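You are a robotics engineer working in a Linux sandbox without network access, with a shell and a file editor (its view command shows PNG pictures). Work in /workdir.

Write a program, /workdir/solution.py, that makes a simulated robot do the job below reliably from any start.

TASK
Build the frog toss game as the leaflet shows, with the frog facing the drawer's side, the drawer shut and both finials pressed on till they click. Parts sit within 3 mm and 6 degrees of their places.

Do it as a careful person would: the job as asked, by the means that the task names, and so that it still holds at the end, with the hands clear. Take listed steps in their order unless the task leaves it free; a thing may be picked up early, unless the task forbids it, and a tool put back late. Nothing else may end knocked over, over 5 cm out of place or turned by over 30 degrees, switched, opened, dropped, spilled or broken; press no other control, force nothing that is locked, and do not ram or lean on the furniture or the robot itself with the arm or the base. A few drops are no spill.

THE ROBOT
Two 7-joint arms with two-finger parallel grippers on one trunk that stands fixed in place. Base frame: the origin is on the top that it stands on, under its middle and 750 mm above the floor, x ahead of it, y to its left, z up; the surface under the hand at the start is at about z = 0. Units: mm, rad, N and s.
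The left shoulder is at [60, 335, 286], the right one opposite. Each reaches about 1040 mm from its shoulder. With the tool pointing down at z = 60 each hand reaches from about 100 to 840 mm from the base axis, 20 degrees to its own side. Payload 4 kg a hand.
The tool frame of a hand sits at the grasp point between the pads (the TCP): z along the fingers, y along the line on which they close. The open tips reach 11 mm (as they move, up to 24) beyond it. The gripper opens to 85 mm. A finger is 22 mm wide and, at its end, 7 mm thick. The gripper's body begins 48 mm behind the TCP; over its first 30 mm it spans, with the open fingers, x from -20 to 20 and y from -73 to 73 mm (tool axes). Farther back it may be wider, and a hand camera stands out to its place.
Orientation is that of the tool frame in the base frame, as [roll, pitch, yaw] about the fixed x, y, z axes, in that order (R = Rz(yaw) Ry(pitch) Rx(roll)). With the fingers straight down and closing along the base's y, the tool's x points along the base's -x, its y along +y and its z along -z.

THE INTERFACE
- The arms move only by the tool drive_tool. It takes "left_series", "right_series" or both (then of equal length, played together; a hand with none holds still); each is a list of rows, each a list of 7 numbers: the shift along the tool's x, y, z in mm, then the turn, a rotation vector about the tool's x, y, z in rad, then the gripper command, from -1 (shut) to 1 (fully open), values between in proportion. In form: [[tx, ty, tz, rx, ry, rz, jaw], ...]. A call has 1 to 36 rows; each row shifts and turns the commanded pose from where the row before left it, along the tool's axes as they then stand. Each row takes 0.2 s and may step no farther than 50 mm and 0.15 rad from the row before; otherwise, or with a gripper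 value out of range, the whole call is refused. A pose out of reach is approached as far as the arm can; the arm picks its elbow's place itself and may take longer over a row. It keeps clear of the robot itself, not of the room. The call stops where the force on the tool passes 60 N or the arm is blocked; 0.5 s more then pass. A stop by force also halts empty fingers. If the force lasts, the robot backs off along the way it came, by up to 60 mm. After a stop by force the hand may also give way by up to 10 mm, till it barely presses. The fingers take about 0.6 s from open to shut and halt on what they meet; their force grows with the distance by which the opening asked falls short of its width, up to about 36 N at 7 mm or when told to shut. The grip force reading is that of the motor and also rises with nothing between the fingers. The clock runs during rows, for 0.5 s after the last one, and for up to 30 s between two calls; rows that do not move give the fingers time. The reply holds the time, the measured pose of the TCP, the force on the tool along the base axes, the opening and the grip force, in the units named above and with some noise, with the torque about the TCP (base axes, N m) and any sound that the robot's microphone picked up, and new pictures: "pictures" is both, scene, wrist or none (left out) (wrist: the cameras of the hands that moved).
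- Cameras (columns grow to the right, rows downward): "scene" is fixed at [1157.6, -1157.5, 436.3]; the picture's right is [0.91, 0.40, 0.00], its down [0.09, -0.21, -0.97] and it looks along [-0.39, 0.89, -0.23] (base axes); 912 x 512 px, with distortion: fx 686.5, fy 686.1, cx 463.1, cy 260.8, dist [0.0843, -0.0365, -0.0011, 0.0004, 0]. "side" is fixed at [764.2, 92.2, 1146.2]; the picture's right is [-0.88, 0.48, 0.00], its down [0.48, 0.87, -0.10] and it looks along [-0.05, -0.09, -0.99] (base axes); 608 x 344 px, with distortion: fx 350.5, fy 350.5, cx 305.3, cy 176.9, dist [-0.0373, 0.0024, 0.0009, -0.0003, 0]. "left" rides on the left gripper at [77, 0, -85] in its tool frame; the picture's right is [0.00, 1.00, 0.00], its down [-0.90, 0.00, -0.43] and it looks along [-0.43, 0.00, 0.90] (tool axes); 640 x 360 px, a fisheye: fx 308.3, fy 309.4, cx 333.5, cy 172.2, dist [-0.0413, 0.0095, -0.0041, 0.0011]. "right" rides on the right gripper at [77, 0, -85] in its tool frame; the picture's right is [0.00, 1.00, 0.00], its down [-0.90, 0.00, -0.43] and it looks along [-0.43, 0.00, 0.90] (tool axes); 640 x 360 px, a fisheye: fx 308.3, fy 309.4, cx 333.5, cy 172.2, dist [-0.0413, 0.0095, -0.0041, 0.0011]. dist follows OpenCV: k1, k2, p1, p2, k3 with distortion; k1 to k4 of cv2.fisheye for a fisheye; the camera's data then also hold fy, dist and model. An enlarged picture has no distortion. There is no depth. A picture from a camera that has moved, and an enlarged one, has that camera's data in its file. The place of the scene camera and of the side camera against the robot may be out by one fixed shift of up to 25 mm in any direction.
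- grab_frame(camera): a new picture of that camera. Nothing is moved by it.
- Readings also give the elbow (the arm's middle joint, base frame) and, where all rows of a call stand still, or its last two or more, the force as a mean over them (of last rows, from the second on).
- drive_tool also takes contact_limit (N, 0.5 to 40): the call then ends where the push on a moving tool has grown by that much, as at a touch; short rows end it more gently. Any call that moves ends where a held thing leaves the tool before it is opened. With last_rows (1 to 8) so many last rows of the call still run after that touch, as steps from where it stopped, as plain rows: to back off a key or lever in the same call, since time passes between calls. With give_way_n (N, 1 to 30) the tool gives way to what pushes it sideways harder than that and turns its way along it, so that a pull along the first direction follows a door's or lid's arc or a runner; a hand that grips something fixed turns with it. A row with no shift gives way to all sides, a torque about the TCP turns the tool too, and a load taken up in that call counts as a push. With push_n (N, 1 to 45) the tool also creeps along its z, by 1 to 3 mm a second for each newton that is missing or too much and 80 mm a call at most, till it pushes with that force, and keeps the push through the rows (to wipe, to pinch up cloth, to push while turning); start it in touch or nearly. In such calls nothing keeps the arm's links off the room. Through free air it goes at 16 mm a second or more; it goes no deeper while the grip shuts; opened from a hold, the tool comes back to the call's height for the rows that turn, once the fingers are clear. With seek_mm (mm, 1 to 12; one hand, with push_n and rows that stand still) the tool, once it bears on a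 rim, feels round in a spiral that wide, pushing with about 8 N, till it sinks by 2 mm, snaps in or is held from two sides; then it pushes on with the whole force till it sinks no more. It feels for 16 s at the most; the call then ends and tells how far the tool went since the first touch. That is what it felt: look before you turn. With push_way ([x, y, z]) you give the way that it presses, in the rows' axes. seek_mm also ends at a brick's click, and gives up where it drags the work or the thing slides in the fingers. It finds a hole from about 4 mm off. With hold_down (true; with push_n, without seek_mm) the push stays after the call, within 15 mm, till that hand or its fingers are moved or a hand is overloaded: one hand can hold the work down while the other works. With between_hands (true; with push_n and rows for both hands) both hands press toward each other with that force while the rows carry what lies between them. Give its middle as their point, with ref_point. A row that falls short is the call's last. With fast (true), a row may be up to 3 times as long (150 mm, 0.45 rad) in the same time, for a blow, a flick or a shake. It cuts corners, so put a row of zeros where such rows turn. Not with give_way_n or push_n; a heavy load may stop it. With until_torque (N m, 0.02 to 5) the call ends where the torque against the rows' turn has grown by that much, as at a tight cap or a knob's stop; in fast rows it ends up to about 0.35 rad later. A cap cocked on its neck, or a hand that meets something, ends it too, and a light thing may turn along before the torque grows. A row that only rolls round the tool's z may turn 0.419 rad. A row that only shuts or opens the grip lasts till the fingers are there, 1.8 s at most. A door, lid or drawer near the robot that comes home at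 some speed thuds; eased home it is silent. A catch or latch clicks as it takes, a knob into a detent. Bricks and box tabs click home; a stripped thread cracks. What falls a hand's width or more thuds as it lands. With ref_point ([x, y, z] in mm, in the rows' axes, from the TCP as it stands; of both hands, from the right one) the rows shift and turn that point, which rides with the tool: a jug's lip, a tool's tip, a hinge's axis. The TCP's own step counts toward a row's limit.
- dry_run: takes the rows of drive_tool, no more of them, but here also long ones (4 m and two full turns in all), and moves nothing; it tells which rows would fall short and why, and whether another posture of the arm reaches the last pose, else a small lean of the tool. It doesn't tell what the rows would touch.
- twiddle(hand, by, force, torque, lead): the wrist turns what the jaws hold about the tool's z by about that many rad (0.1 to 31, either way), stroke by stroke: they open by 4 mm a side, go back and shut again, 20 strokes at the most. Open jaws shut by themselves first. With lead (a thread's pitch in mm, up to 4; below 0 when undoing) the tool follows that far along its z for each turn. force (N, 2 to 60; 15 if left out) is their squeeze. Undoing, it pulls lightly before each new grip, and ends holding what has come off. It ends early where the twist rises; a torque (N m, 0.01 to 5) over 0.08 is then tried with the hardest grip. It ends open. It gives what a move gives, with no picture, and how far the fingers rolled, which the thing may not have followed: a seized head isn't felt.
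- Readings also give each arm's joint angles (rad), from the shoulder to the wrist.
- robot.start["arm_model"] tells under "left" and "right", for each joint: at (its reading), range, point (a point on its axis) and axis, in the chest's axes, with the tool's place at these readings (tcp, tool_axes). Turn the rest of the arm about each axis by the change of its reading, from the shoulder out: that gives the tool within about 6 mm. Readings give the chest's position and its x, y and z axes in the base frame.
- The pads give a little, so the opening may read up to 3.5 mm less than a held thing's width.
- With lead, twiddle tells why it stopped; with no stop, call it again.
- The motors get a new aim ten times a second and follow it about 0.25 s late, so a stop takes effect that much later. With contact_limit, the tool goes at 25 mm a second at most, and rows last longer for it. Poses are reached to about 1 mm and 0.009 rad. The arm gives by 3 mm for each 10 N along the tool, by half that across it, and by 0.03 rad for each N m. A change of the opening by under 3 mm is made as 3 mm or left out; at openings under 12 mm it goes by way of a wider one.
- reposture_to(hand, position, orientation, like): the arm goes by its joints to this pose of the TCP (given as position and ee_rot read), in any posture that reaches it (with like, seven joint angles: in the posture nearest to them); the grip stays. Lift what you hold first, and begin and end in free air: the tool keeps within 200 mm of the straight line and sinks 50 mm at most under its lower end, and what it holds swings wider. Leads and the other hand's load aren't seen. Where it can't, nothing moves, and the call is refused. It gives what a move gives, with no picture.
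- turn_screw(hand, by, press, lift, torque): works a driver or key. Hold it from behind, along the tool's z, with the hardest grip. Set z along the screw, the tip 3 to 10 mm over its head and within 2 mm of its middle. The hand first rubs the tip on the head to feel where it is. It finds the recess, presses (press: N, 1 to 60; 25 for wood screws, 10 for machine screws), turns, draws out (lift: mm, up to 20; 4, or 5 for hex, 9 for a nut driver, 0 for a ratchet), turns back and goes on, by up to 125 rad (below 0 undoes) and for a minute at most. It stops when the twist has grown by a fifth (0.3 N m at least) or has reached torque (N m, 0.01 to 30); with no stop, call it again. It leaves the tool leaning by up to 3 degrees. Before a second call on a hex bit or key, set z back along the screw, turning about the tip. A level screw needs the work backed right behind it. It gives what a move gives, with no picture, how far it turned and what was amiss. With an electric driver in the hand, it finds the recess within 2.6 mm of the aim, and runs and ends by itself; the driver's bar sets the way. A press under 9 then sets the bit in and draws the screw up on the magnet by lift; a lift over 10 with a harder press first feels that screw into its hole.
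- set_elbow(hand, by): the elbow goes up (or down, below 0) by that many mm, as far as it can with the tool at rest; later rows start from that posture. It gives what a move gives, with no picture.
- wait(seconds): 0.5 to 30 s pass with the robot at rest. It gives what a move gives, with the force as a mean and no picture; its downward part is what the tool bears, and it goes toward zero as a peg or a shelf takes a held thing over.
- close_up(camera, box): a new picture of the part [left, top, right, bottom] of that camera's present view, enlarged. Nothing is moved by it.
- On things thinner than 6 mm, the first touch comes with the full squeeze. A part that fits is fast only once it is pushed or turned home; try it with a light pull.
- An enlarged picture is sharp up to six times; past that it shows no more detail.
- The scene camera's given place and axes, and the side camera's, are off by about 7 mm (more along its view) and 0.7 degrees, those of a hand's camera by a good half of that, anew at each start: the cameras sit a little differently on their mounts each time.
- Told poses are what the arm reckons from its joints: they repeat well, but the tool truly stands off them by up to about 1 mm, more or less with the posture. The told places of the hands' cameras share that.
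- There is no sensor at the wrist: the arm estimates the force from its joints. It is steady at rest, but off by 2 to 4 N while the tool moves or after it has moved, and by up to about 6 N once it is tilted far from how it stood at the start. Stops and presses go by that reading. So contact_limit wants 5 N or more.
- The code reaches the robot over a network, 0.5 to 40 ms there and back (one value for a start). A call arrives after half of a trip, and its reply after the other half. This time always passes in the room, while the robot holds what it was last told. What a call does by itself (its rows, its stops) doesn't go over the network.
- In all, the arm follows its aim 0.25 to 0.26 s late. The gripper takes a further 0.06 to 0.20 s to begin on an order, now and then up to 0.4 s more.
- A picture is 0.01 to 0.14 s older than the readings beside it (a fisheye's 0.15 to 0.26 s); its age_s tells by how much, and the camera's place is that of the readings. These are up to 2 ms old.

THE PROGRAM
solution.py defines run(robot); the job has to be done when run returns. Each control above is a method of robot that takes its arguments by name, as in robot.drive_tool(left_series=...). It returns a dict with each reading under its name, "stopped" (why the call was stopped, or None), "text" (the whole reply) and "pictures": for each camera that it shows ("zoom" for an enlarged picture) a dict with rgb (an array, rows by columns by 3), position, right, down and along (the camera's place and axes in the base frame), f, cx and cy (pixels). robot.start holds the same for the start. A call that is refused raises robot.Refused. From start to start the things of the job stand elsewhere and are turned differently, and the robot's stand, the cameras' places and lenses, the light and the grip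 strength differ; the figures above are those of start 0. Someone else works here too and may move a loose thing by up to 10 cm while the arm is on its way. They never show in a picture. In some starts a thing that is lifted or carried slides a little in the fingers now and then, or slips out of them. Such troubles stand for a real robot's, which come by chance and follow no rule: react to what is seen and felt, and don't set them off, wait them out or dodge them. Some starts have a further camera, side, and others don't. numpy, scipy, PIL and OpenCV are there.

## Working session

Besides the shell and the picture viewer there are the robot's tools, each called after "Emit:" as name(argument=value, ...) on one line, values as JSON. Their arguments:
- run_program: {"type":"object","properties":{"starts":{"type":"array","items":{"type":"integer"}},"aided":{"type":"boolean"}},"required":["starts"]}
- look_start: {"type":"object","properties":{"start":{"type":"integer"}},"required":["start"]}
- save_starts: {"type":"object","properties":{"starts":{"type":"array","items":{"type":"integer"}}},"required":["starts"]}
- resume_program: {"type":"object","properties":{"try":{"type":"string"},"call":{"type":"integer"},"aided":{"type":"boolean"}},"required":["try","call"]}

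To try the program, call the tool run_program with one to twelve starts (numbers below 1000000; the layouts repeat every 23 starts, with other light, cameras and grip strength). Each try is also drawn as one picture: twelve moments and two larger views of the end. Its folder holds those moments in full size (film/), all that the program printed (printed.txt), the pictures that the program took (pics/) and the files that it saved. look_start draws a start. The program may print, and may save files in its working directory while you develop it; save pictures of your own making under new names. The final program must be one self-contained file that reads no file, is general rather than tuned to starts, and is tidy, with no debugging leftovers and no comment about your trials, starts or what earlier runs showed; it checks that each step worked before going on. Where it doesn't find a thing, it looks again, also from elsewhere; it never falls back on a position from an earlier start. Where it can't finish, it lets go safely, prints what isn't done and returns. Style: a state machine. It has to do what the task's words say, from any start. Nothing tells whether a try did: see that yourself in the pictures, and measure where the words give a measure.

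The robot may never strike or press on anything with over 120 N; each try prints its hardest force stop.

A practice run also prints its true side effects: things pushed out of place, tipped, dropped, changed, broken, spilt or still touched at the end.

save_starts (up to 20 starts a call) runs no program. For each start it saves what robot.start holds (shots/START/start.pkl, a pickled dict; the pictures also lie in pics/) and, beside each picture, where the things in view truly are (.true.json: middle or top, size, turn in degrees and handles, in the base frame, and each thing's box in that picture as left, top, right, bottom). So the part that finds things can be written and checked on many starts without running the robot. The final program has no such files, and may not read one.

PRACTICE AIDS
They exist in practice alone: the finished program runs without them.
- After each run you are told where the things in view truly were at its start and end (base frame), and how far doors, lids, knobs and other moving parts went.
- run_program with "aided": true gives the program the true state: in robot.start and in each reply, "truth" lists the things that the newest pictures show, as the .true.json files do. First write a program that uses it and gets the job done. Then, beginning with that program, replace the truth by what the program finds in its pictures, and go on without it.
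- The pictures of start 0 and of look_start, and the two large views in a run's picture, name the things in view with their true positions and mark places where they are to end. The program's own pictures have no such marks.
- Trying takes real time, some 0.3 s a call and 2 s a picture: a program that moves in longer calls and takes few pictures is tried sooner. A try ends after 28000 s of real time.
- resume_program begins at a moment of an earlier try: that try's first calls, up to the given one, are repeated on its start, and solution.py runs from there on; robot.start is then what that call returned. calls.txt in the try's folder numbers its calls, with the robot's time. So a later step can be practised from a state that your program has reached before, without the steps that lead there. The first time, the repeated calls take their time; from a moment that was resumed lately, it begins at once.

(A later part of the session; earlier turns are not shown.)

Emit:
run_program(starts=[46,25,26,29,31,32,37,38,40,41,42,43])

```text
start 46: the program ran to its end; ended at 863 s after 589 calls; force stops 0; side effects: none; picture: runs/027_start46/film.png
truly, at the start (base frame, mm): frog game cabinet middle [558.0, 54.0, 48.0], turned 105.0 degrees; short post middle [510.0, 260.0, 40.0], turned 90.0 degrees; short post middle [515.0, 301.0, 38.0], turned 5.0 degrees; tall post middle [635.0, 260.0, 77.0], turned 90.0 degrees; tall post middle [700.0, 260.0, 77.0], turned 90.0 degrees; back board middle [610.0, 455.0, 61.0], turned 180.0 degrees; front rail middle [610.0, 413.0, 23.0], turned 180.0 degrees; side fence middle [645.0, 371.0, 58.0], turned 180.0 degrees; side fence middle [645.0, 329.0, 58.0], turned 180.0 degrees; brass bridge middle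 [728.0, -381.0, 27.0], turned -81.0 degrees; brass bridge middle [686.0, -226.0, 31.0], turned 155.0 degrees; brass frog middle [683.0, -173.0, 40.0], turned 88.0 degrees; paddle wheel middle [613.0, -221.0, 30.0], turned 88.0 degrees; token drawer middle [502.0, -247.0, 30.0], turned 88.0 degrees; finial middle [597.0, -396.0, 12.0], turned -4.0 degrees; finial middle [611.0, -301.0, 20.0], turned 88.0 degrees
truly, at the end (base frame, mm): frog game cabinet middle [491.0, 70.0, 48.0], turned -10.0 degrees; short post middle [363.0, 10.0, 83.0], turned -10.0 degrees; short post middle [592.0, -30.0, 83.0], turned 80.0 degrees; tall post middle [620.0, 130.0, 120.0], turned 170.0 degrees; tall post middle [391.0, 170.0, 120.0], turned -99.0 degrees; back board middle [505.0, 150.0, 121.0], turned -10.0 degrees; front rail middle [478.0, -9.0, 83.0], turned 170.0 degrees; side fence middle [606.0, 50.0, 118.0], turned 80.0 degrees; side fence middle [377.0, 90.0, 118.0], turned 80.0 degrees; brass bridge middle [547.0, 24.0, 82.0], turned -10.0 degrees; brass bridge middle [422.0, 46.0, 82.0], turned 170.0 degrees; brass frog middle [496.0, 103.0, 88.0], turned -11.0 degrees; paddle wheel middle [484.0, 31.0, 88.0], turned 170.0 degrees; token drawer middle [485.0, 35.0, 32.0], turned -10.0 degrees; finial middle [620.0, 130.0, 190.0], turned -170.0 degrees; finial middle [391.0, 170.0, 190.0], turned -127.0 degrees
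The game is built.

start 25: the program ran to its end; ended at 916 s after 628 calls; force stops 0; side effects: none; picture: runs/027_start25/film.png
truly, at the start (base frame, mm): frog game cabinet middle [461.0, 22.0, 48.0], turned 10.0 degrees; short post middle [441.0, 352.0, 38.0], turned 83.0 degrees; short post middle [480.0, 284.0, 38.0], turned -78.0 degrees; tall post middle [575.0, 225.0, 77.0], turned 90.0 degrees; tall post middle [640.0, 224.0, 77.0], turned 90.0 degrees; back board middle [552.0, 420.0, 61.0], turned 180.0 degrees; front rail middle [552.0, 378.0, 23.0], turned 180.0 degrees; side fence middle [586.0, 336.0, 58.0], turned 180.0 degrees; side fence middle [586.0, 294.0, 58.0], turned 180.0 degrees; brass bridge middle [644.0, -415.0, 27.0], turned 133.0 degrees; brass bridge middle [635.0, -332.0, 31.0], turned -67.0 degrees; brass frog middle [631.0, -196.0, 37.0], turned 17.0 degrees; paddle wheel middle [529.0, -271.0, 30.0], turned 88.0 degrees; token drawer middle [418.0, -297.0, 30.0], turned 88.0 degrees; finial middle [586.0, -432.0, 20.0], turned -162.0 degrees; finial middle [634.0, -281.0, 20.0], turned 85.0 degrees
truly, at the end (base frame, mm): frog game cabinet middle [450.0, 10.0, 48.0], turned -20.0 degrees; short post middle [314.0, -28.0, 83.0], turned -20.0 degrees; short post middle [532.0, -106.0, 83.0], turned 71.0 degrees; tall post middle [587.0, 47.0, 120.0], turned 160.0 degrees; tall post middle [369.0, 125.0, 120.0], turned -110.0 degrees; back board middle [478.0, 86.0, 121.0], turned -20.0 degrees; front rail middle [423.0, -67.0, 83.0], turned 160.0 degrees; side fence middle [559.0, -30.0, 118.0], turned 70.0 degrees; side fence middle [341.0, 49.0, 118.0], turned 70.0 degrees; brass bridge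 middle [499.0, -46.0, 82.0], turned 160.0 degrees; brass bridge middle [378.0, -2.0, 82.0], turned -20.0 degrees; brass frog middle [461.0, 41.0, 88.0], turned -20.0 degrees; paddle wheel middle [436.0, -28.0, 88.0], turned -20.0 degrees; token drawer middle [439.0, -24.0, 32.0], turned -20.0 degrees; finial middle [587.0, 47.0, 190.0], turned -76.0 degrees; finial middle [369.0, 125.0, 190.0], turned -139.0 degrees
back board: the back board didn't go in
back board: the back board didn't go in
The game is built.

start 26: the program ran to its end; ended at 1087 s after 755 calls; force stops 0; side effects: none; picture: runs/027_start26/film.png
truly, at the start (base frame, mm): frog game cabinet middle [597.0, 57.0, 48.0], turned -14.0 degrees; short post middle [470.0, 282.0, 38.0], turned -175.0 degrees; short post middle [581.0, 476.0, 30.0], turned -52.0 degrees; tall post middle [601.0, 247.0, 77.0], turned 87.0 degrees; tall post middle [666.0, 244.0, 77.0], turned 87.0 degrees; back board middle [586.0, 444.0, 61.0], turned 177.0 degrees; front rail middle [584.0, 402.0, 23.0], turned 177.0 degrees; side fence middle [617.0, 358.0, 58.0], turned 177.0 degrees; side fence middle [614.0, 316.0, 58.0], turned 177.0 degrees; brass bridge middle [693.0, -393.0, 27.0], turned 66.0 degrees; brass bridge middle [672.0, -254.0, 34.0], turned 90.0 degrees; brass frog middle [749.0, -180.0, 30.0], turned -27.0 degrees; paddle wheel middle [607.0, -219.0, 30.0], turned 90.0 degrees; token drawer middle [497.0, -248.0, 30.0], turned 90.0 degrees; finial middle [598.0, -397.0, 12.0], turned 107.0 degrees; finial middle [715.0, -244.0, 20.0], turned -104.0 degrees
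truly, at the end (base frame, mm): frog game cabinet middle [490.0, 70.0, 48.0], turned -10.0 degrees; short post middle [591.0, -30.0, 83.0], turned 80.0 degrees; short post middle [362.0, 10.0, 83.0], turned -10.0 degrees; tall post middle [619.0, 129.0, 120.0], turned 170.0 degrees; tall post middle [390.0, 170.0, 120.0], turned -98.0 degrees; back board middle [505.0, 150.0, 121.0], turned -10.0 degrees; front rail middle [476.0, -10.0, 83.0], turned 170.0 degrees; side fence middle [376.0, 90.0, 118.0], turned 80.0 degrees; side fence middle [605.0, 49.0, 118.0], turned 80.0 degrees; brass bridge middle [421.0, 46.0, 82.0], turned 170.0 degrees; brass bridge middle [547.0, 23.0, 82.0], turned 170.0 degrees; brass frog middle [496.0, 103.0, 88.0], turned -11.0 degrees; paddle wheel middle [483.0, 31.0, 88.0], turned 170.0 degrees; token drawer middle [484.0, 35.0, 32.0], turned -10.0 degrees; finial middle [619.0, 129.0, 190.0], turned -80.0 degrees; finial middle [390.0, 170.0, 190.0], turned -81.0 degrees
bridge: the right arm was stopped on its way: stopped in row 12 (right hand): the held thing left the tool; the commanded pose is now the measured one
bridge: the bridge slipped out of the fingers
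bridge: the bridge didn't come up: stopped in row 10 (right hand): the held thing left the tool; the commanded pose is now the measured one
bridge: the bridge slipped out of the fingers
bridge: the right arm was stopped on its way: stopped in row 7 (right hand): the held thing left the tool; the commanded pose is now the measured one
bridge: the bridge slipped out of the fingers
short post: the left arm was stopped on its way: stopped in row 15 (left hand): the held thing left the tool; the commanded pose is now the measured one
short post: the short post slipped out of the fingers
The game is built.

start 29: the program ran to its end; ended at 1118 s after 741 calls; force stops 0; side effects: none; picture: runs/027_start29/film.png
truly, at the start (base frame, mm): frog game cabinet middle [554.0, 12.0, 48.0], turned 16.0 degrees; short post middle [475.0, 319.0, 38.0], turned 120.0 degrees; short post middle [549.0, 243.0, 38.0], turned 156.0 degrees; tall post middle [599.0, 209.0, 77.0], turned 91.0 degrees; tall post middle [664.0, 210.0, 77.0], turned 91.0 degrees; back board middle [572.0, 404.0, 61.0], turned -179.0 degrees; front rail middle [572.0, 362.0, 23.0], turned -179.0 degrees; side fence middle [608.0, 320.0, 58.0], turned -179.0 degrees; side fence middle [608.0, 278.0, 58.0], turned -179.0 degrees; brass bridge middle [696.0, -417.0, 22.0], turned -152.0 degrees; brass bridge middle [713.0, -306.0, 31.0], turned -58.0 degrees; brass frog middle [767.0, -219.0, 30.0], turned 33.0 degrees; paddle wheel middle [614.0, -276.0, 30.0], turned 90.0 degrees; token drawer middle [504.0, -305.0, 30.0], turned 90.0 degrees; finial middle [503.0, -484.0, 13.0], turned -162.0 degrees; finial middle [706.0, -358.0, 20.0], turned 11.0 degrees
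truly, at the end (base frame, mm): frog game cabinet middle [470.0, 20.0, 48.0], turned 0.0 degrees; short post middle [354.0, -61.0, 83.0], turned -1.0 degrees; short post middle [586.0, -60.0, 83.0], turned 90.0 degrees; tall post middle [586.0, 102.0, 120.0], turned -180.0 degrees; tall post middle [353.0, 101.0, 120.0], turned -88.0 degrees; back board middle [470.0, 102.0, 121.0], turned 0.0 degrees; front rail middle [470.0, -61.0, 83.0], turned -180.0 degrees; side fence middle [585.0, 21.0, 118.0], turned 90.0 degrees; side fence middle [354.0, 20.0, 118.0], turned 90.0 degrees; brass bridge middle [406.0, -16.0, 82.0], turned 180.0 degrees; brass bridge middle [533.0, -16.0, 82.0], turned 179.0 degrees; brass frog middle [470.0, 53.0, 88.0], turned 0.0 degrees; paddle wheel middle [470.0, -19.0, 88.0], turned 0.0 degrees; token drawer middle [470.0, -15.0, 32.0], turned 0.0 degrees; finial middle [586.0, 102.0, 190.0], turned 18.0 degrees; finial middle [354.0, 101.0, 190.0], turned -34.0 degrees
bridge: the right arm was stopped on its way: stopped in row 6 (right hand): the held thing left the tool; the commanded pose is now the measured one
bridge: the bridge slipped out of the fingers
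The game is built.

start 31: the program ran to its end; ended at 1114 s after 756 calls; force stops 0; side effects: none; picture: runs/027_start31/film.png
truly, at the start (base frame, mm): frog game cabinet middle [606.0, -8.0, 48.0], turned -26.0 degrees; short post middle [483.0, 198.0, 38.0], turned 154.0 degrees; short post middle [563.0, 232.0, 38.0], turned 120.0 degrees; tall post middle [656.0, 236.0, 77.0], turned 99.0 degrees; tall post middle [721.0, 246.0, 77.0], turned 99.0 degrees; back board middle [601.0, 425.0, 61.0], turned -171.0 degrees; front rail middle [608.0, 383.0, 23.0], turned -171.0 degrees; side fence middle [649.0, 347.0, 58.0], turned -171.0 degrees; side fence middle [655.0, 306.0, 58.0], turned -171.0 degrees; brass bridge middle [629.0, -413.0, 31.0], turned 80.0 degrees; brass bridge middle [635.0, -330.0, 31.0], turned -80.0 degrees; brass frog middle [729.0, -226.0, 28.0], turned 58.0 degrees; paddle wheel middle [587.0, -273.0, 30.0], turned 89.0 degrees; token drawer middle [477.0, -302.0, 30.0], turned 89.0 degrees; finial middle [738.0, -398.0, 12.0], turned -149.0 degrees; finial middle [736.0, -347.0, 13.0], turned 33.0 degrees
truly, at the end (base frame, mm): frog game cabinet middle [470.0, 40.0, 48.0], turned 10.0 degrees; short post middle [599.0, -20.0, 83.0], turned 100.0 degrees; short post middle [370.0, -60.0, 83.0], turned 8.0 degrees; tall post middle [571.0, 140.0, 120.0], turned -170.0 degrees; tall post middle [342.0, 100.0, 120.0], turned -79.0 degrees; back board middle [457.0, 120.0, 121.0], turned 10.0 degrees; front rail middle [485.0, -40.0, 83.0], turned -170.0 degrees; side fence middle [585.0, 60.0, 118.0], turned 100.0 degrees; side fence middle [357.0, 20.0, 118.0], turned 100.0 degrees; brass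 bridge middle [414.0, -6.0, 82.0], turned -170.0 degrees; brass bridge middle [540.0, 16.0, 82.0], turned 10.0 degrees; brass frog middle [464.0, 73.0, 88.0], turned 10.0 degrees; paddle wheel middle [477.0, 1.0, 88.0], turned -170.0 degrees; token drawer middle [477.0, 5.0, 32.0], turned 10.0 degrees; finial middle [571.0, 140.0, 190.0], turned -164.0 degrees; finial middle [342.0, 100.0, 190.0], turned -35.0 degrees
finial: the right arm was stopped on its way: stopped in row 23 (right hand): the arm was blocked (upper arm on something outside); the commanded pose is now the measured one
finial: the right arm was stopped on its way: stopped in row 4 (right hand): the arm was blocked (upper arm on something outside); the commanded pose is now the measured one
The game is built.

start 32: the program ran to its end; ended at 1106 s after 589 calls; force stops 0; side effects: none; picture: runs/027_start32/film.png
truly, at the start (base frame, mm): frog game cabinet middle [599.0, 51.0, 48.0], turned -13.0 degrees; short post middle [467.0, 207.0, 30.0], turned 115.0 degrees; short post middle [540.0, 357.0, 38.0], turned -156.0 degrees; tall post middle [633.0, 284.0, 77.0], turned 80.0 degrees; tall post middle [697.0, 273.0, 77.0], turned 80.0 degrees; back board middle [641.0, 480.0, 61.0], turned 170.0 degrees; front rail middle [634.0, 439.0, 23.0], turned 170.0 degrees; side fence middle [662.0, 391.0, 58.0], turned 170.0 degrees; side fence middle [655.0, 350.0, 58.0], turned 170.0 degrees; brass bridge middle [740.0, -351.0, 27.0], turned 127.0 degrees; brass bridge middle [705.0, -312.0, 21.0], turned 7.0 degrees; brass frog middle [757.0, -171.0, 30.0], turned 149.0 degrees; paddle wheel middle [614.0, -225.0, 30.0], turned 90.0 degrees; token drawer middle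 [504.0, -255.0, 30.0], turned 90.0 degrees; finial middle [581.0, -111.0, 15.0], turned 133.0 degrees; finial middle [615.0, -305.0, 20.0], turned 90.0 degrees
truly, at the end (base frame, mm): frog game cabinet middle [500.0, 81.0, 48.0], turned 10.0 degrees; short post middle [426.0, 245.0, 11.0], turned -155.0 degrees; short post middle [540.0, 357.0, 38.0], turned -156.0 degrees; tall post middle [469.0, 195.0, 11.0], turned -78.0 degrees; tall post middle [372.0, 140.0, 120.0], turned -81.0 degrees; back board middle [641.0, 480.0, 61.0], turned 170.0 degrees; front rail middle [634.0, 439.0, 23.0], turned 170.0 degrees; side fence middle [662.0, 391.0, 58.0], turned 170.0 degrees; side fence middle [655.0, 350.0, 58.0], turned 170.0 degrees; brass bridge middle [443.0, 34.0, 82.0], turned -170.0 degrees; brass bridge middle [569.0, 56.0, 82.0], turned -171.0 degrees; brass frog middle [494.0, 113.0, 88.0], turned 10.0 degrees; paddle wheel middle [507.0, 42.0, 88.0], turned -170.0 degrees; token drawer middle [506.0, 46.0, 32.0], turned 10.0 degrees; finial middle [540.0, -499.0, 12.0], turned -159.0 degrees; finial middle [615.0, -305.0, 20.0], turned 90.0 degrees
bridge: the right arm was stopped on its way: stopped in row 18 (right hand): the held thing left the tool; the commanded pose is now the measured one
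bridge: the bridge slipped out of the fingers
bridge: the fingers missed the bridge
tall post: the left arm was stopped on its way: stopped in row 13 (left hand): the held thing left the tool; the commanded pose is now the measured one
tall post: the tall post slipped out of the fingers
tall post: no grasp was found
tall post: no grasp was found
tall post: no grasp was found
tall post: no grasp was found
tall post: no grasp was found
tall post: no grasp was found
tall post: no grasp was found
tall post: no grasp was found
tall post: no grasp was found
tall post: no grasp was found
tall post: no grasp was found
Not done: tall post, short post, short post, back board, front rail, side fence, side fence, finial, finial

start 37: the program ran to its end; ended at 840 s after 586 calls; force stops 0; side effects: none; picture: runs/027_start37/film.png
truly, at the start (base frame, mm): frog game cabinet middle [597.0, -8.0, 48.0], turned 79.0 degrees; short post middle [437.0, 343.0, 38.0], turned 174.0 degrees; short post middle [521.0, 299.0, 38.0], turned -148.0 degrees; tall post middle [591.0, 241.0, 77.0], turned 70.0 degrees; tall post middle [652.0, 219.0, 77.0], turned 70.0 degrees; back board middle [633.0, 433.0, 61.0], turned 160.0 degrees; front rail middle [619.0, 393.0, 23.0], turned 160.0 degrees; side fence middle [638.0, 342.0, 58.0], turned 160.0 degrees; side fence middle [623.0, 302.0, 58.0], turned 160.0 degrees; brass bridge middle [726.0, -444.0, 23.0], turned -121.0 degrees; brass bridge middle [627.0, -335.0, 31.0], turned 159.0 degrees; brass frog middle [714.0, -302.0, 37.0], turned -8.0 degrees; paddle wheel middle [605.0, -280.0, 30.0], turned 87.0 degrees; token drawer middle [494.0, -304.0, 30.0], turned 87.0 degrees; finial middle [625.0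, -418.0, 20.0], turned 8.0 degrees; finial middle [714.0, -215.0, 20.0], turned -22.0 degrees
truly, at the end (base frame, mm): frog game cabinet middle [470.0, 30.0, 48.0], turned -10.0 degrees; short post middle [343.0, -30.0, 83.0], turned -11.0 degrees; short post middle [571.0, -70.0, 83.0], turned 80.0 degrees; tall post middle [599.0, 89.0, 120.0], turned 170.0 degrees; tall post middle [370.0, 130.0, 120.0], turned -100.0 degrees; back board middle [485.0, 110.0, 121.0], turned -10.0 degrees; front rail middle [456.0, -50.0, 83.0], turned 170.0 degrees; side fence middle [584.0, 9.0, 118.0], turned 80.0 degrees; side fence middle [357.0, 50.0, 118.0], turned 80.0 degrees; brass bridge middle [401.0, 5.0, 82.0], turned 169.0 degrees; brass bridge middle [527.0, -16.0, 82.0], turned 170.0 degrees; brass frog middle [477.0, 63.0, 88.0], turned -10.0 degrees; paddle wheel middle [464.0, -9.0, 88.0], turned -10.0 degrees; token drawer middle [464.0, -5.0, 32.0], turned -10.0 degrees; finial middle [370.0, 130.0, 190.0], turned 48.0 degrees; finial middle [599.0, 89.0, 190.0], turned -28.0 degrees
The game is built.

start 38: the program ran to its end; ended at 910 s after 655 calls; force stops 0; side effects: none; picture: runs/027_start38/film.png
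truly, at the start (base frame, mm): frog game cabinet middle [431.0, -54.0, 48.0], turned 15.0 degrees; short post middle [213.0, 125.0, 38.0], turned -135.0 degrees; short post middle [305.0, 171.0, 38.0], turned 88.0 degrees; tall post middle [373.0, 192.0, 77.0], turned 133.0 degrees; tall post middle [420.0, 236.0, 77.0], turned 133.0 degrees; back board middle [222.0, 318.0, 61.0], turned -137.0 degrees; front rail middle [250.0, 287.0, 23.0], turned -137.0 degrees; side fence middle [305.0, 280.0, 58.0], turned -137.0 degrees; side fence middle [333.0, 249.0, 58.0], turned -137.0 degrees; brass bridge middle [605.0, -132.0, 27.0], turned 76.0 degrees; brass bridge middle [795.0, -96.0, 27.0], turned 77.0 degrees; brass frog middle [718.0, -92.0, 40.0], turned 136.0 degrees; paddle wheel middle [706.0, -176.0, 30.0], turned 136.0 degrees; token drawer middle [640.0, -328.0, 30.0], turned 142.0 degrees; finial middle [847.0, -159.0, 20.0], turned 79.0 degrees; finial middle [763.0, -216.0, 20.0], turned -116.0 degrees
truly, at the end (base frame, mm): frog game cabinet middle [408.0, -90.0, 48.0], turned 140.0 degrees; short post middle [549.0, -101.0, 83.0], turned 140.0 degrees; short post middle [370.0, 46.0, 83.0], turned -130.0 degrees; tall post middle [446.0, -226.0, 120.0], turned 51.0 degrees; tall post middle [267.0, -78.0, 120.0], turned -40.0 degrees; back board middle [222.0, 318.0, 61.0], turned -137.0 degrees; front rail middle [250.0, 287.0, 23.0], turned -137.0 degrees; side fence middle [305.0, 280.0, 58.0], turned -137.0 degrees; side fence middle [333.0, 249.0, 58.0], turned -137.0 degrees; brass bridge middle [481.0, -103.0, 82.0], turned -40.0 degrees; brass bridge middle [381.0, -21.0, 82.0], turned 140.0 degrees; brass frog middle [387.0,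 -116.0, 88.0], turned 141.0 degrees; paddle wheel middle [434.0, -58.0, 88.0], turned 140.0 degrees; token drawer middle [431.0, -62.0, 32.0], turned 140.0 degrees; finial middle [846.0, -159.0, 20.0], turned 79.0 degrees; finial middle [763.0, -216.0, 20.0], turned -116.0 degrees
back board: the right hand has no clear way
back board: the right hand has no clear way
back board: the right hand has no clear way
back board: the right hand has no clear way
back board: the right hand has no clear way
back board: the right hand has no clear way
back board: the right hand has no clear way
back board: the right hand has no clear way
back board: the right hand has no clear way
back board: the right hand has no clear way
back board: the right hand has no clear way
Not done: back board, front rail, side fence, side fence, finial, finial

start 40: the program ran to its end; ended at 993 s after 701 calls; force stops 0; side effects: none; picture: runs/027_start40/film.png
truly, at the start (base frame, mm): frog game cabinet middle [496.0, 56.0, 48.0], turned -163.0 degrees; short post middle [450.0, 369.0, 38.0], turned 65.0 degrees; short post middle [577.0, 271.0, 23.0], turned 140.0 degrees; tall post middle [593.0, 240.0, 77.0], turned 87.0 degrees; tall post middle [657.0, 236.0, 77.0], turned 87.0 degrees; back board middle [578.0, 436.0, 61.0], turned 177.0 degrees; front rail middle [576.0, 394.0, 23.0], turned 177.0 degrees; side fence middle [608.0, 350.0, 58.0], turned 177.0 degrees; side fence middle [606.0, 308.0, 58.0], turned 177.0 degrees; brass bridge middle [631.0, -392.0, 27.0], turned -147.0 degrees; brass bridge middle [627.0, -267.0, 34.0], turned 92.0 degrees; brass frog middle [704.0, -219.0, 30.0], turned -38.0 degrees; paddle wheel middle [561.0, -234.0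, 30.0], turned 92.0 degrees; token drawer middle [452.0, -267.0, 30.0], turned 92.0 degrees; finial middle [576.0, -386.0, 20.0], turned -102.0 degrees; finial middle [661.0, -297.0, 20.0], turned 90.0 degrees
truly, at the end (base frame, mm): frog game cabinet middle [451.0, 22.0, 48.0], turned -10.0 degrees; short post middle [323.0, -38.0, 83.0], turned -10.0 degrees; short post middle [552.0, -77.0, 83.0], turned 80.0 degrees; tall post middle [580.0, 82.0, 120.0], turned 170.0 degrees; tall post middle [351.0, 122.0, 120.0], turned -99.0 degrees; back board middle [465.0, 102.0, 121.0], turned -10.0 degrees; front rail middle [437.0, -57.0, 83.0], turned 170.0 degrees; side fence middle [566.0, 2.0, 118.0], turned 80.0 degrees; side fence middle [337.0, 42.0, 118.0], turned 80.0 degrees; brass bridge middle [508.0, -24.0, 82.0], turned 171.0 degrees; brass bridge middle [382.0, -2.0, 82.0], turned -10.0 degrees; brass frog middle [457.0, 55.0, 88.0], turned -10.0 degrees; paddle wheel middle [445.0, -18.0, 88.0], turned -10.0 degrees; token drawer middle [445.0, -13.0, 32.0], turned -10.0 degrees; finial middle [351.0, 122.0, 190.0], turned -123.0 degrees; finial middle [580.0, 82.0, 190.0], turned 13.0 degrees
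finial: the right arm was stopped on its way: stopped in row 8 (right hand): the held thing left the tool; the commanded pose is now the measured one
finial: the finial slipped out of the fingers
The game is built.

start 41: the program ran to its end; ended at 1409 s after 1065 calls; force stops 0; side effects: none; picture: runs/027_start41/film.png
truly, at the start (base frame, mm): frog game cabinet middle [565.0, 12.0, 48.0], turned 8.0 degrees; short post middle [464.0, 296.0, 38.0], turned -142.0 degrees; short post middle [671.0, 164.0, 30.0], turned -96.0 degrees; tall post middle [630.0, 207.0, 77.0], turned 94.0 degrees; tall post middle [695.0, 211.0, 77.0], turned 94.0 degrees; back board middle [592.0, 399.0, 61.0], turned -176.0 degrees; front rail middle [595.0, 357.0, 23.0], turned -176.0 degrees; side fence middle [632.0, 318.0, 58.0], turned -176.0 degrees; side fence middle [635.0, 276.0, 58.0], turned -176.0 degrees; brass bridge middle [681.0, -399.0, 14.0], turned 77.0 degrees; brass bridge middle [713.0, -259.0, 10.0], turned -36.0 degrees; brass frog middle [604.0, -219.0, 38.0], turned 77.0 degrees; paddle wheel middle [578.0, -312.0, 30.0], turned 96.0 degrees; token drawer middle [472.0, -354.0, 30.0], turned 96.0 degrees; finial middle [638.0, -447.0, 20.0], turned 173.0 degrees; finial middle [689.0, -319.0, 20.0], turned -151.0 degrees
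truly, at the end (base frame, mm): frog game cabinet middle [461.0, 29.0, 48.0], turned 4.0 degrees; short post middle [583.0, -43.0, 83.0], turned 94.0 degrees; short post middle [351.0, -60.0, 83.0], turned 4.0 degrees; tall post middle [571.0, 119.0, 120.0], turned -176.0 degrees; tall post middle [339.0, 102.0, 120.0], turned -85.0 degrees; back board middle [455.0, 110.0, 121.0], turned 4.0 degrees; front rail middle [466.0, -52.0, 83.0], turned -176.0 degrees; side fence middle [345.0, 20.0, 118.0], turned 94.0 degrees; side fence middle [577.0, 37.0, 118.0], turned 94.0 degrees; brass bridge middle [528.0, -2.0, 82.0], turned 4.0 degrees; brass bridge middle [399.0, -11.0, 82.0], turned -176.0 degrees; brass frog middle [458.0, 62.0, 88.0], turned 4.0 degrees; paddle wheel middle [463.0, -10.0, 88.0], turned -176.0 degrees; token drawer middle [463.0, -6.0, 32.0], turned 4.0 degrees; finial middle [339.0, 102.0, 190.0], turned 117.0 degrees; finial middle [571.0, 119.0, 190.0], turned 150.0 degrees
bridge: the bridge isn't where it was
bridge: the bridge isn't where it was
bridge: the right arm was stopped on its way: stopped in row 21 (right hand): the arm was blocked (upper arm on something outside); the commanded pose is now the measured one
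bridge: the right arm was stopped on its way: stopped in row 4 (right hand): the arm was blocked (upper arm on something outside); the commanded pose is now the measured one
bridge: the right arm was stopped on its way: stopped in row 26 (right hand): the arm was blocked (upper arm on something outside); the commanded pose is now the measured one
front rail: the front rail didn't come up: stopped in row 10 (left hand): the held thing left the tool; the commanded pose is now the measured one
front rail: the front rail slipped out of the fingers
side fence: the side fence didn't go in
finial: the finial isn't where it was
finial: the finial isn't where it was
The game is built.

start 42: the program ran to its end; ended at 1236 s after 936 calls; force stops 0; side effects: none; picture: runs/027_start42/film.png
truly, at the start (base frame, mm): frog game cabinet middle [579.0, 13.0, 48.0], turned -96.0 degrees; short post middle [445.0, 321.0, 38.0], turned 3.0 degrees; short post middle [538.0, 222.0, 40.0], turned 88.0 degrees; tall post middle [603.0, 220.0, 77.0], turned 88.0 degrees; tall post middle [668.0, 217.0, 77.0], turned 88.0 degrees; back board middle [585.0, 415.0, 61.0], turned 178.0 degrees; front rail middle [584.0, 373.0, 23.0], turned 178.0 degrees; side fence middle [617.0, 330.0, 58.0], turned 178.0 degrees; side fence middle [615.0, 288.0, 58.0], turned 178.0 degrees; brass bridge middle [646.0, -420.0, 27.0], turned -87.0 degrees; brass bridge middle [720.0, -352.0, 27.0], turned -2.0 degrees; brass frog middle [761.0, -244.0, 17.0], turned -89.0 degrees; paddle wheel middle [588.0, -275.0, 30.0], turned 92.0 degrees; token drawer middle [479.0, -308.0, 30.0], turned 92.0 degrees; finial middle [566.0, -456.0, 11.0], turned -176.0 degrees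; finial middle [591.0, -354.0, 20.0], turned 92.0 degrees
truly, at the end (base frame, mm): frog game cabinet middle [470.0, 29.0, 48.0], turned -10.0 degrees; short post middle [570.0, -71.0, 83.0], turned 80.0 degrees; short post middle [342.0, -31.0, 83.0], turned -10.0 degrees; tall post middle [598.0, 89.0, 120.0], turned 170.0 degrees; tall post middle [369.0, 129.0, 120.0], turned -100.0 degrees; back board middle [484.0, 109.0, 121.0], turned -10.0 degrees; front rail middle [455.0, -51.0, 83.0], turned 170.0 degrees; side fence middle [355.0, 49.0, 118.0], turned 80.0 degrees; side fence middle [584.0, 9.0, 118.0], turned 80.0 degrees; brass bridge middle [401.0, 5.0, 82.0], turned -10.0 degrees; brass bridge middle [527.0, -17.0, 82.0], turned -10.0 degrees; brass frog middle [475.0, 62.0, 88.0], turned -10.0 degrees; paddle wheel middle [463.0, -10.0, 88.0], turned 170.0 degrees; token drawer middle [464.0, -6.0, 32.0], turned -10.0 degrees; finial middle [598.0, 89.0, 190.0], turned -67.0 degrees; finial middle [369.0, 129.0, 190.0], turned 29.0 degrees
frog: it wasn't found
The game is built.

start 43: the program ran to its end; ended at 1312 s after 862 calls; force stops 0; side effects: none; picture: runs/027_start43/film.png
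truly, at the start (base frame, mm): frog game cabinet middle [485.0, 51.0, 48.0], turned 167.0 degrees; short post middle [461.0, 231.0, 38.0], turned -157.0 degrees; short post middle [573.0, 172.0, 11.0], turned -151.0 degrees; tall post middle [638.0, 258.0, 77.0], turned 91.0 degrees; tall post middle [703.0, 258.0, 77.0], turned 91.0 degrees; back board middle [612.0, 453.0, 61.0], turned -179.0 degrees; front rail middle [612.0, 411.0, 23.0], turned -179.0 degrees; side fence middle [647.0, 369.0, 58.0], turned -179.0 degrees; side fence middle [648.0, 327.0, 58.0], turned -179.0 degrees; brass bridge middle [715.0, -343.0, 27.0], turned -10.0 degrees; brass bridge middle [638.0, -303.0, 31.0], turned -156.0 degrees; brass frog middle [662.0, -103.0, 27.0], turned 176.0 degrees; paddle wheel middle [614.0, -231.0, 30.0], turned 88.0 degrees; token drawer middle [485.0, -309.0, 30.0], turned 87.0 degrees; finial middle [610.0, -366.0, 20.0], turned 88.0 degrees; finial middle [470.0, -166.0, 20.0], turned -178.0 degrees
truly, at the end (base frame, mm): frog game cabinet middle [470.0, 20.0, 48.0], turned 0.0 degrees; short post middle [355.0, -62.0, 83.0], turned 0.0 degrees; short post middle [587.0, -60.0, 83.0], turned 90.0 degrees; tall post middle [586.0, 102.0, 120.0], turned 90.0 degrees; tall post middle [354.0, 101.0, 120.0], turned -88.0 degrees; back board middle [470.0, 102.0, 121.0], turned 0.0 degrees; front rail middle [472.0, -60.0, 83.0], turned -180.0 degrees; side fence middle [355.0, 19.0, 118.0], turned 90.0 degrees; side fence middle [646.0, 327.0, 58.0], turned -180.0 degrees; brass bridge middle [535.0, -16.0, 82.0], turned 0.0 degrees; brass bridge middle [407.0, -16.0, 82.0], turned 180.0 degrees; brass frog middle [470.0, 53.0, 88.0],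 turned 0.0 degrees; paddle wheel middle [471.0, -20.0, 88.0], turned -180.0 degrees; token drawer middle [471.0, -15.0, 32.0], turned 0.0 degrees; finial middle [610.0, -366.0, 20.0], turned 88.0 degrees; finial middle [421.0, -541.0, 12.0], turned -177.0 degrees
tall post: the left arm was stopped on its way: stopped in row 19 (left hand): the held thing left the tool; the commanded pose is now the measured one
tall post: the tall post slipped out of the fingers
side fence: the side fence didn't go in
side fence: the side fence didn't go in
side fence: the side fence didn't go in
side fence: the side fence didn't go in
side fence: the side fence didn't go in
side fence: the side fence didn't go in
side fence: the side fence didn't go in
side fence: the side fence didn't go in
side fence: the side fence didn't go in
side fence: the side fence didn't go in
side fence: the side fence didn't go in
Not done: side fence, finial, finial
```

```bash
cd /workdir
grep -n "STOP\|SETBACK" runs/027_start31/log.txt runs/027_start41/log.txt | cut -c1-200
```

```text
runs/027_start31/log.txt:475:[ 755.1 #509] STOP drive_tool stopped in row 23 (right hand): the arm was blocked (upper arm on something outside); the commanded pose is now the measured one
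runs/027_start31/log.txt:477:[ 755.1 #509] SETBACK the right arm was stopped on its way: stopped in row 23 (right hand): the arm was blocked (upper arm on something outside); the commanded pose is now
runs/027_start31/log.txt:518:[ 768.1 #549] STOP drive_tool stopped in row 4 (right hand): the arm was blocked (upper arm on something outside); the commanded pose is now the measured one
runs/027_start31/log.txt:520:[ 768.1 #549] SETBACK the right arm was stopped on its way: stopped in row 4 (right hand): the arm was blocked (upper arm on something outside); the commanded pose is now 
runs/027_start31/log.txt:566:[ 836.2 #576] STOP drive_tool stopped in row 16 (right hand): the arm was blocked (upper arm on something outside); the commanded pose is now the measured one
runs/027_start41/log.txt:292:[ 509.1 #324] SETBACK the bridge isn't where it was
runs/027_start41/log.txt:317:[ 554.4 #360] SETBACK the bridge isn't where it was
runs/027_start41/log.txt:363:[ 611.9 #403] STOP drive_tool stopped in row 21 (right hand): the arm was blocked (upper arm on something outside); the commanded pose is now the measured one
runs/027_start41/log.txt:365:[ 611.9 #403] SETBACK the right arm was stopped on its way: stopped in row 21 (right hand): the arm was blocked (upper arm on something outside); the commanded pose is now
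runs/027_start41/log.txt:459:[ 632.0 #497] STOP drive_tool stopped in row 4 (right hand): the arm was blocked (upper arm on something outside); the commanded pose is now the measured one
runs/027_start41/log.txt:461:[ 632.0 #497] SETBACK the right arm was stopped on its way: stopped in row 4 (right hand): the arm was blocked (upper arm on something outside); the commanded pose is now 
runs/027_start41/log.txt:503:[ 684.6 #523] STOP drive_tool stopped in row 26 (right hand): the arm was blocked (upper arm on something outside); the commanded pose is now the measured one
runs/027_start41/log.txt:505:[ 684.6 #523] SETBACK the right arm was stopped on its way: stopped in row 26 (right hand): the arm was blocked (upper arm on something outside); the commanded pose is now
runs/027_start41/log.txt:522:[ 698.4 #539] STOP drive_tool stopped in row 11 (right hand): the arm was blocked (upper arm on something outside); the commanded pose is now the measured one
runs/027_start41/log.txt:849:[1019.4 #771] STOP drive_tool stopped in row 10 (left hand): the held thing left the tool; the commanded pose is now the measured one
runs/027_start41/log.txt:851:[1019.4 #771] SETBACK the front rail didn't come up: stopped in row 10 (left hand): the held thing left the tool; the commanded pose is now the measured one
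runs/027_start41/log.txt:859:[1023.1 #773] SETBACK the front rail slipped out of the fingers
runs/027_start41/log.txt:951:[1112.8 #836] SETBACK the side fence didn't go in
runs/027_start41/log.txt:1048:[1206.6 #899] SETBACK the finial isn't where it was
runs/027_start41/log.txt:1142:[1304.5 #975] SETBACK the finial isn't where it was
```

```bash
cd /workdir; f=runs/027_start31/log.txt; sed -n 455,600p $f | grep -v "\] zoom" | sed -E 's/ +/ /g; s/\[ /[/g' | cut -c1-200 | awk '/dry/{c++; if(c>3) next} {print}' | head -80
```

```text
[701.7 #493] on course 75 1.35 0.19 [-1. 0.5 1.8]
[706.9 #494] inserted [-0.14 0.49 0.04] [-1.1 1. 2.3]
[706.9 #494] STATE release side fence
[711.2 #497] resettle left [0.15 0.59 0.35] 0.27 q [0.67 0.79 0.43 1.06 -0.3 1.37 1.1 ] elbow [-5. -14. -4.]
[711.2 #499] check side fence 2 0.88 [-0.11 0. -0.09] [0.39 0.4 ]
[711.2 #499] STATE choose finial
[711.2 #499] STATE plan_step finial
[711.2 #499] plan None inf 0 0
[711.2 #499] plan ('right', 'finial', array([0. , 0. , 13.5]), np.int64(24), 32, 33, 'lean', 60, 36) 27.54 591 108
[711.2 #499] plan ('right', 'finial', array([0. , 0. , 13.5]), np.int64(24), 40, 40, 'lean', 44, 40) 7.29 272 20
[711.2 #499] plan ('right', 'finial', array([0. , 0. , 13.5]), np.int64(24), 40, 32, 'lean', 7, 58) 25.33 226 79
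[711.2 #499] plan ('right', 'finial', array([0. , 0. , 13.5]), np.int64(24), 40, 40, 'lean', 44, 40) 7.29 264 13
[711.2 #499] STATE approach finial
[739.9 #501] resettle right [0.37 -0. -0.69] 0.27 q [0.24 1.09 0.6 0.81 -0.43 1.31 1.12] elbow [1. 37. -13.]
[739.9 #502] standoff finial 0.95 [0.04 -0.45 -0.82] 1.5
[739.9 #502] STATE grasp finial
[746.6 #506] grasp True 23.2 24 [0.27 0.41 0.09] [-1.3 1.1 -1.7]
[746.6 #506] STATE lift finial
[749.3 #507] STATE check_grip finial
[749.3 #507] STATE put_down finial
[755.1 #509] STOP drive_tool stopped in row 23 (right hand): the arm was blocked (upper arm on something outside); the commanded pose is now the measured one
[755.1 #509] TEXT drive_tool hardest press of base, trunk or arm so far: 60 N | stops so far: 1 | stopped in row 23 (right hand): the arm was blocked (upper arm on something outside); the commanded po
[755.1 #509] SETBACK the right arm was stopped on its way: stopped in row 23 (right hand): the arm was blocked (upper arm on something outside); the commanded pose is now the measured one
[755.1 #509] STATE recover finial
[755.1 #509] resettle left [0.12 0.47 0.28] 0.22 q [0.67 0.79 0.43 1.06 -0.3 1.37 1.1 ] elbow [-5. -14. -4.]
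[757.8 #510] TEXT drive_tool hardest press of base, trunk or arm so far: 60 N | stops so far: 1
[757.8 #510] resettle right [0. -0.6 -0.7] 0.13 q [0.77 1.3 1.33 1.48 -0.37 1.28 -0.97] elbow [-20. 171. -147.]
[757.8 #510] STATE find_cabinet finial
[759.3 #512] TEXT drive_tool hardest press of base, trunk or arm so far: 60 N | stops so far: 1
[759.3 #512] resettle left [0.43 -0.06 0.51] 0.03 q [0.71 0.67 0.48 1.1 -0.29 1.43 0.9 ] elbow [-6. -16. -4.]
[759.3 #515] dry left hand would fall short: row 4, 5, 6 (row 4: the arm would meet the other arm; short by 25.0 mm and 0.07 rad; no clear posture 
[759.3 #516] dry left hand would fall short: row 4, 5, 6 (row 4: the arm would meet the other arm; short by 25.0 mm and 0.07 rad; no clear posture 
[759.3 #517] dry left hand would fall short: row 7, 8, 9 (row 7: the arm would meet the other arm; short by 24.0 mm and 0.07 rad; no clear posture 
[762.1 #541] TEXT drive_tool hardest press of base, trunk or arm so far: 60 N | stops so far: 1
[762.1 #541] resettle left [0.19 0.75 0.69] 0.29 q [0.89 0.2 0.35 1.81 -0.1 1.14 1.32] elbow [19. 34. 4.]
[764.8 #546] TEXT drive_tool hardest press of base, trunk or arm so far: 60 N | stops so far: 1
[764.8 #546] resettle left [0.1 0.19 0.44] 0.39 q [0.48 0.35 0.5 1.79 -0.62 0.97 1.38] elbow [-0. 9. 1.]
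[764.8 #547] STATE choose finial
[764.8 #547] STATE check_grip finial
[764.8 #547] STATE put_down finial
[768.1 #549] STOP drive_tool stopped in row 4 (right hand): the arm was blocked (upper arm on something outside); the commanded pose is now the measured one
[768.1 #549] TEXT drive_tool hardest press of base, trunk or arm so far: 60 N | stops so far: 2 | stopped in row 4 (right hand): the arm was blocked (upper arm on something outside); the commanded pos
[768.1 #549] SETBACK the right arm was stopped on its way: stopped in row 4 (right hand): the arm was blocked (upper arm on something outside); the commanded pose is now the measured one
[768.1 #549] STATE recover finial
[768.1 #549] resettle left [0.08 0.16 0.35] 0.32 q [0.48 0.35 0.5 1.79 -0.62 0.97 1.38] elbow [-0. 9. 1.]
[770.8 #550] TEXT drive_tool hardest press of base, trunk or arm so far: 60 N | stops so far: 2
[770.8 #550] resettle right [0.5 0.8 -0.3] 0.13 q [0.8 1.3 1.31 1.54 -0.29 1.25 -1.23] elbow [-25. 175. -150.]
[770.8 #550] STATE check_grip finial
[770.8 #550] STATE put_back finial
[775.7 #552] TEXT drive_tool hardest press of base, trunk or arm so far: 60 N | stops so far: 2
[775.7 #552] resettle right [0.59 0.46 0.22] 0.08 q [0.15 1.1 0.35 0.8 -0.2 1.25 1. ] elbow [-0. 9. -2.]
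[779.8 #553] TEXT drive_tool hardest press of base, trunk or arm so far: 60 N | stops so far: 2
[779.8 #553] lowered [0.69 -0.24 -0.28] [0.2 0.6 0.4]
[780.9 #554] TEXT drive_tool hardest press of base, trunk or arm so far: 60 N | stops so far: 2
[782.4 #555] TEXT drive_tool hardest press of base, trunk or arm so far: 60 N | stops so far: 2
[783.9 #556] TEXT drive_tool hardest press of base, trunk or arm so far: 60 N | stops so far: 2
[783.9 #556] resettle right [0.5 0.22 -0.45] 0.18 q [0.16 1.07 0.34 0.78 -0.18 1.29 0.98] elbow [-0. 7. -2.]
[783.9 #556] STATE look_again finial
[785.5 #558] TEXT drive_tool hardest press of base, trunk or arm so far: 60 N | stops so far: 2
[785.5 #558] resettle right [0.3 0.18 -0.66] 0.24 q [0.06 1.06 0.32 0.65 -0.27 1.46 0.85] elbow [-1. 2. -0.]
[787.8 #561] TEXT drive_tool hardest press of base, trunk or arm so far: 60 N | stops so far: 2
[787.8 #561] resettle right [-0.11 0.13 -0.48] 0.33 q [-0.28 1.1 0.31 0.79 -0.53 1.41 0.6 ] elbow [1. 3. -1.]
[790.8 #564] TEXT drive_tool hardest press of base, trunk or arm so far: 60 N | stops so far: 2
[790.8 #564] resettle right [0.42 0.42 0.61] 0.11 q [0.4 0.54 0.33 1.83 -0.05 0.58 1.04] elbow [2. -15. 2.]
[790.8 #565] look again finial 0.94 [0.73 6.96]
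[790.8 #565] STATE choose finial
[790.8 #565] STATE plan_step finial
[790.8 #565] plan None inf 0 0
[790.8 #565] plan ('right', 'finial', array([0. , 0. , 13.5]), np.int64(24), 32, 33, 'lean', 60, 36) 27.53 591 111
[790.8 #565] plan ('right', 'finial', array([0. , 0. , 13.5]), np.int64(24), 40, 40, 'lean', 44, 40) 7.21 1600 16
[790.8 #565] plan ('right', 'finial', array([0. , 0. , 13.5]), np.int64(24), 40, 33, 'lean', 4, 56) 25.35 232 30
[790.8 #565] plan ('right', 'finial', array([0. , 0. , 13.5]), np.int64(24), 33, 32, 'lean', 44, 40) 9.75 70 16
[790.8 #565] STATE approach finial
[816.6 #567] TEXT drive_tool hardest press of base, trunk or arm so far: 60 N | stops so far: 2
[816.6 #567] resettle right [0.41 -0.28 -0.96] 0.21 q [0.09 1.16 0.32 0.56 -0.23 1.48 0.89] elbow [-1. 3. -1.]
[816.6 #568] standoff finial 0.95 [-0.19 -0.48 -0.58] 0.6
[816.6 #568] STATE grasp finial
[817.5 #569] TEXT drive_tool hardest press of base, trunk or arm so far: 60 N | stops so far: 2
[820.2 #570] TEXT drive_tool hardest press of base, trunk or arm so far: 60 N | stops so far: 2
[821.4 #571] TEXT drive_tool hardest press of base, trunk or arm so far: 60 N | stops so far: 2
```

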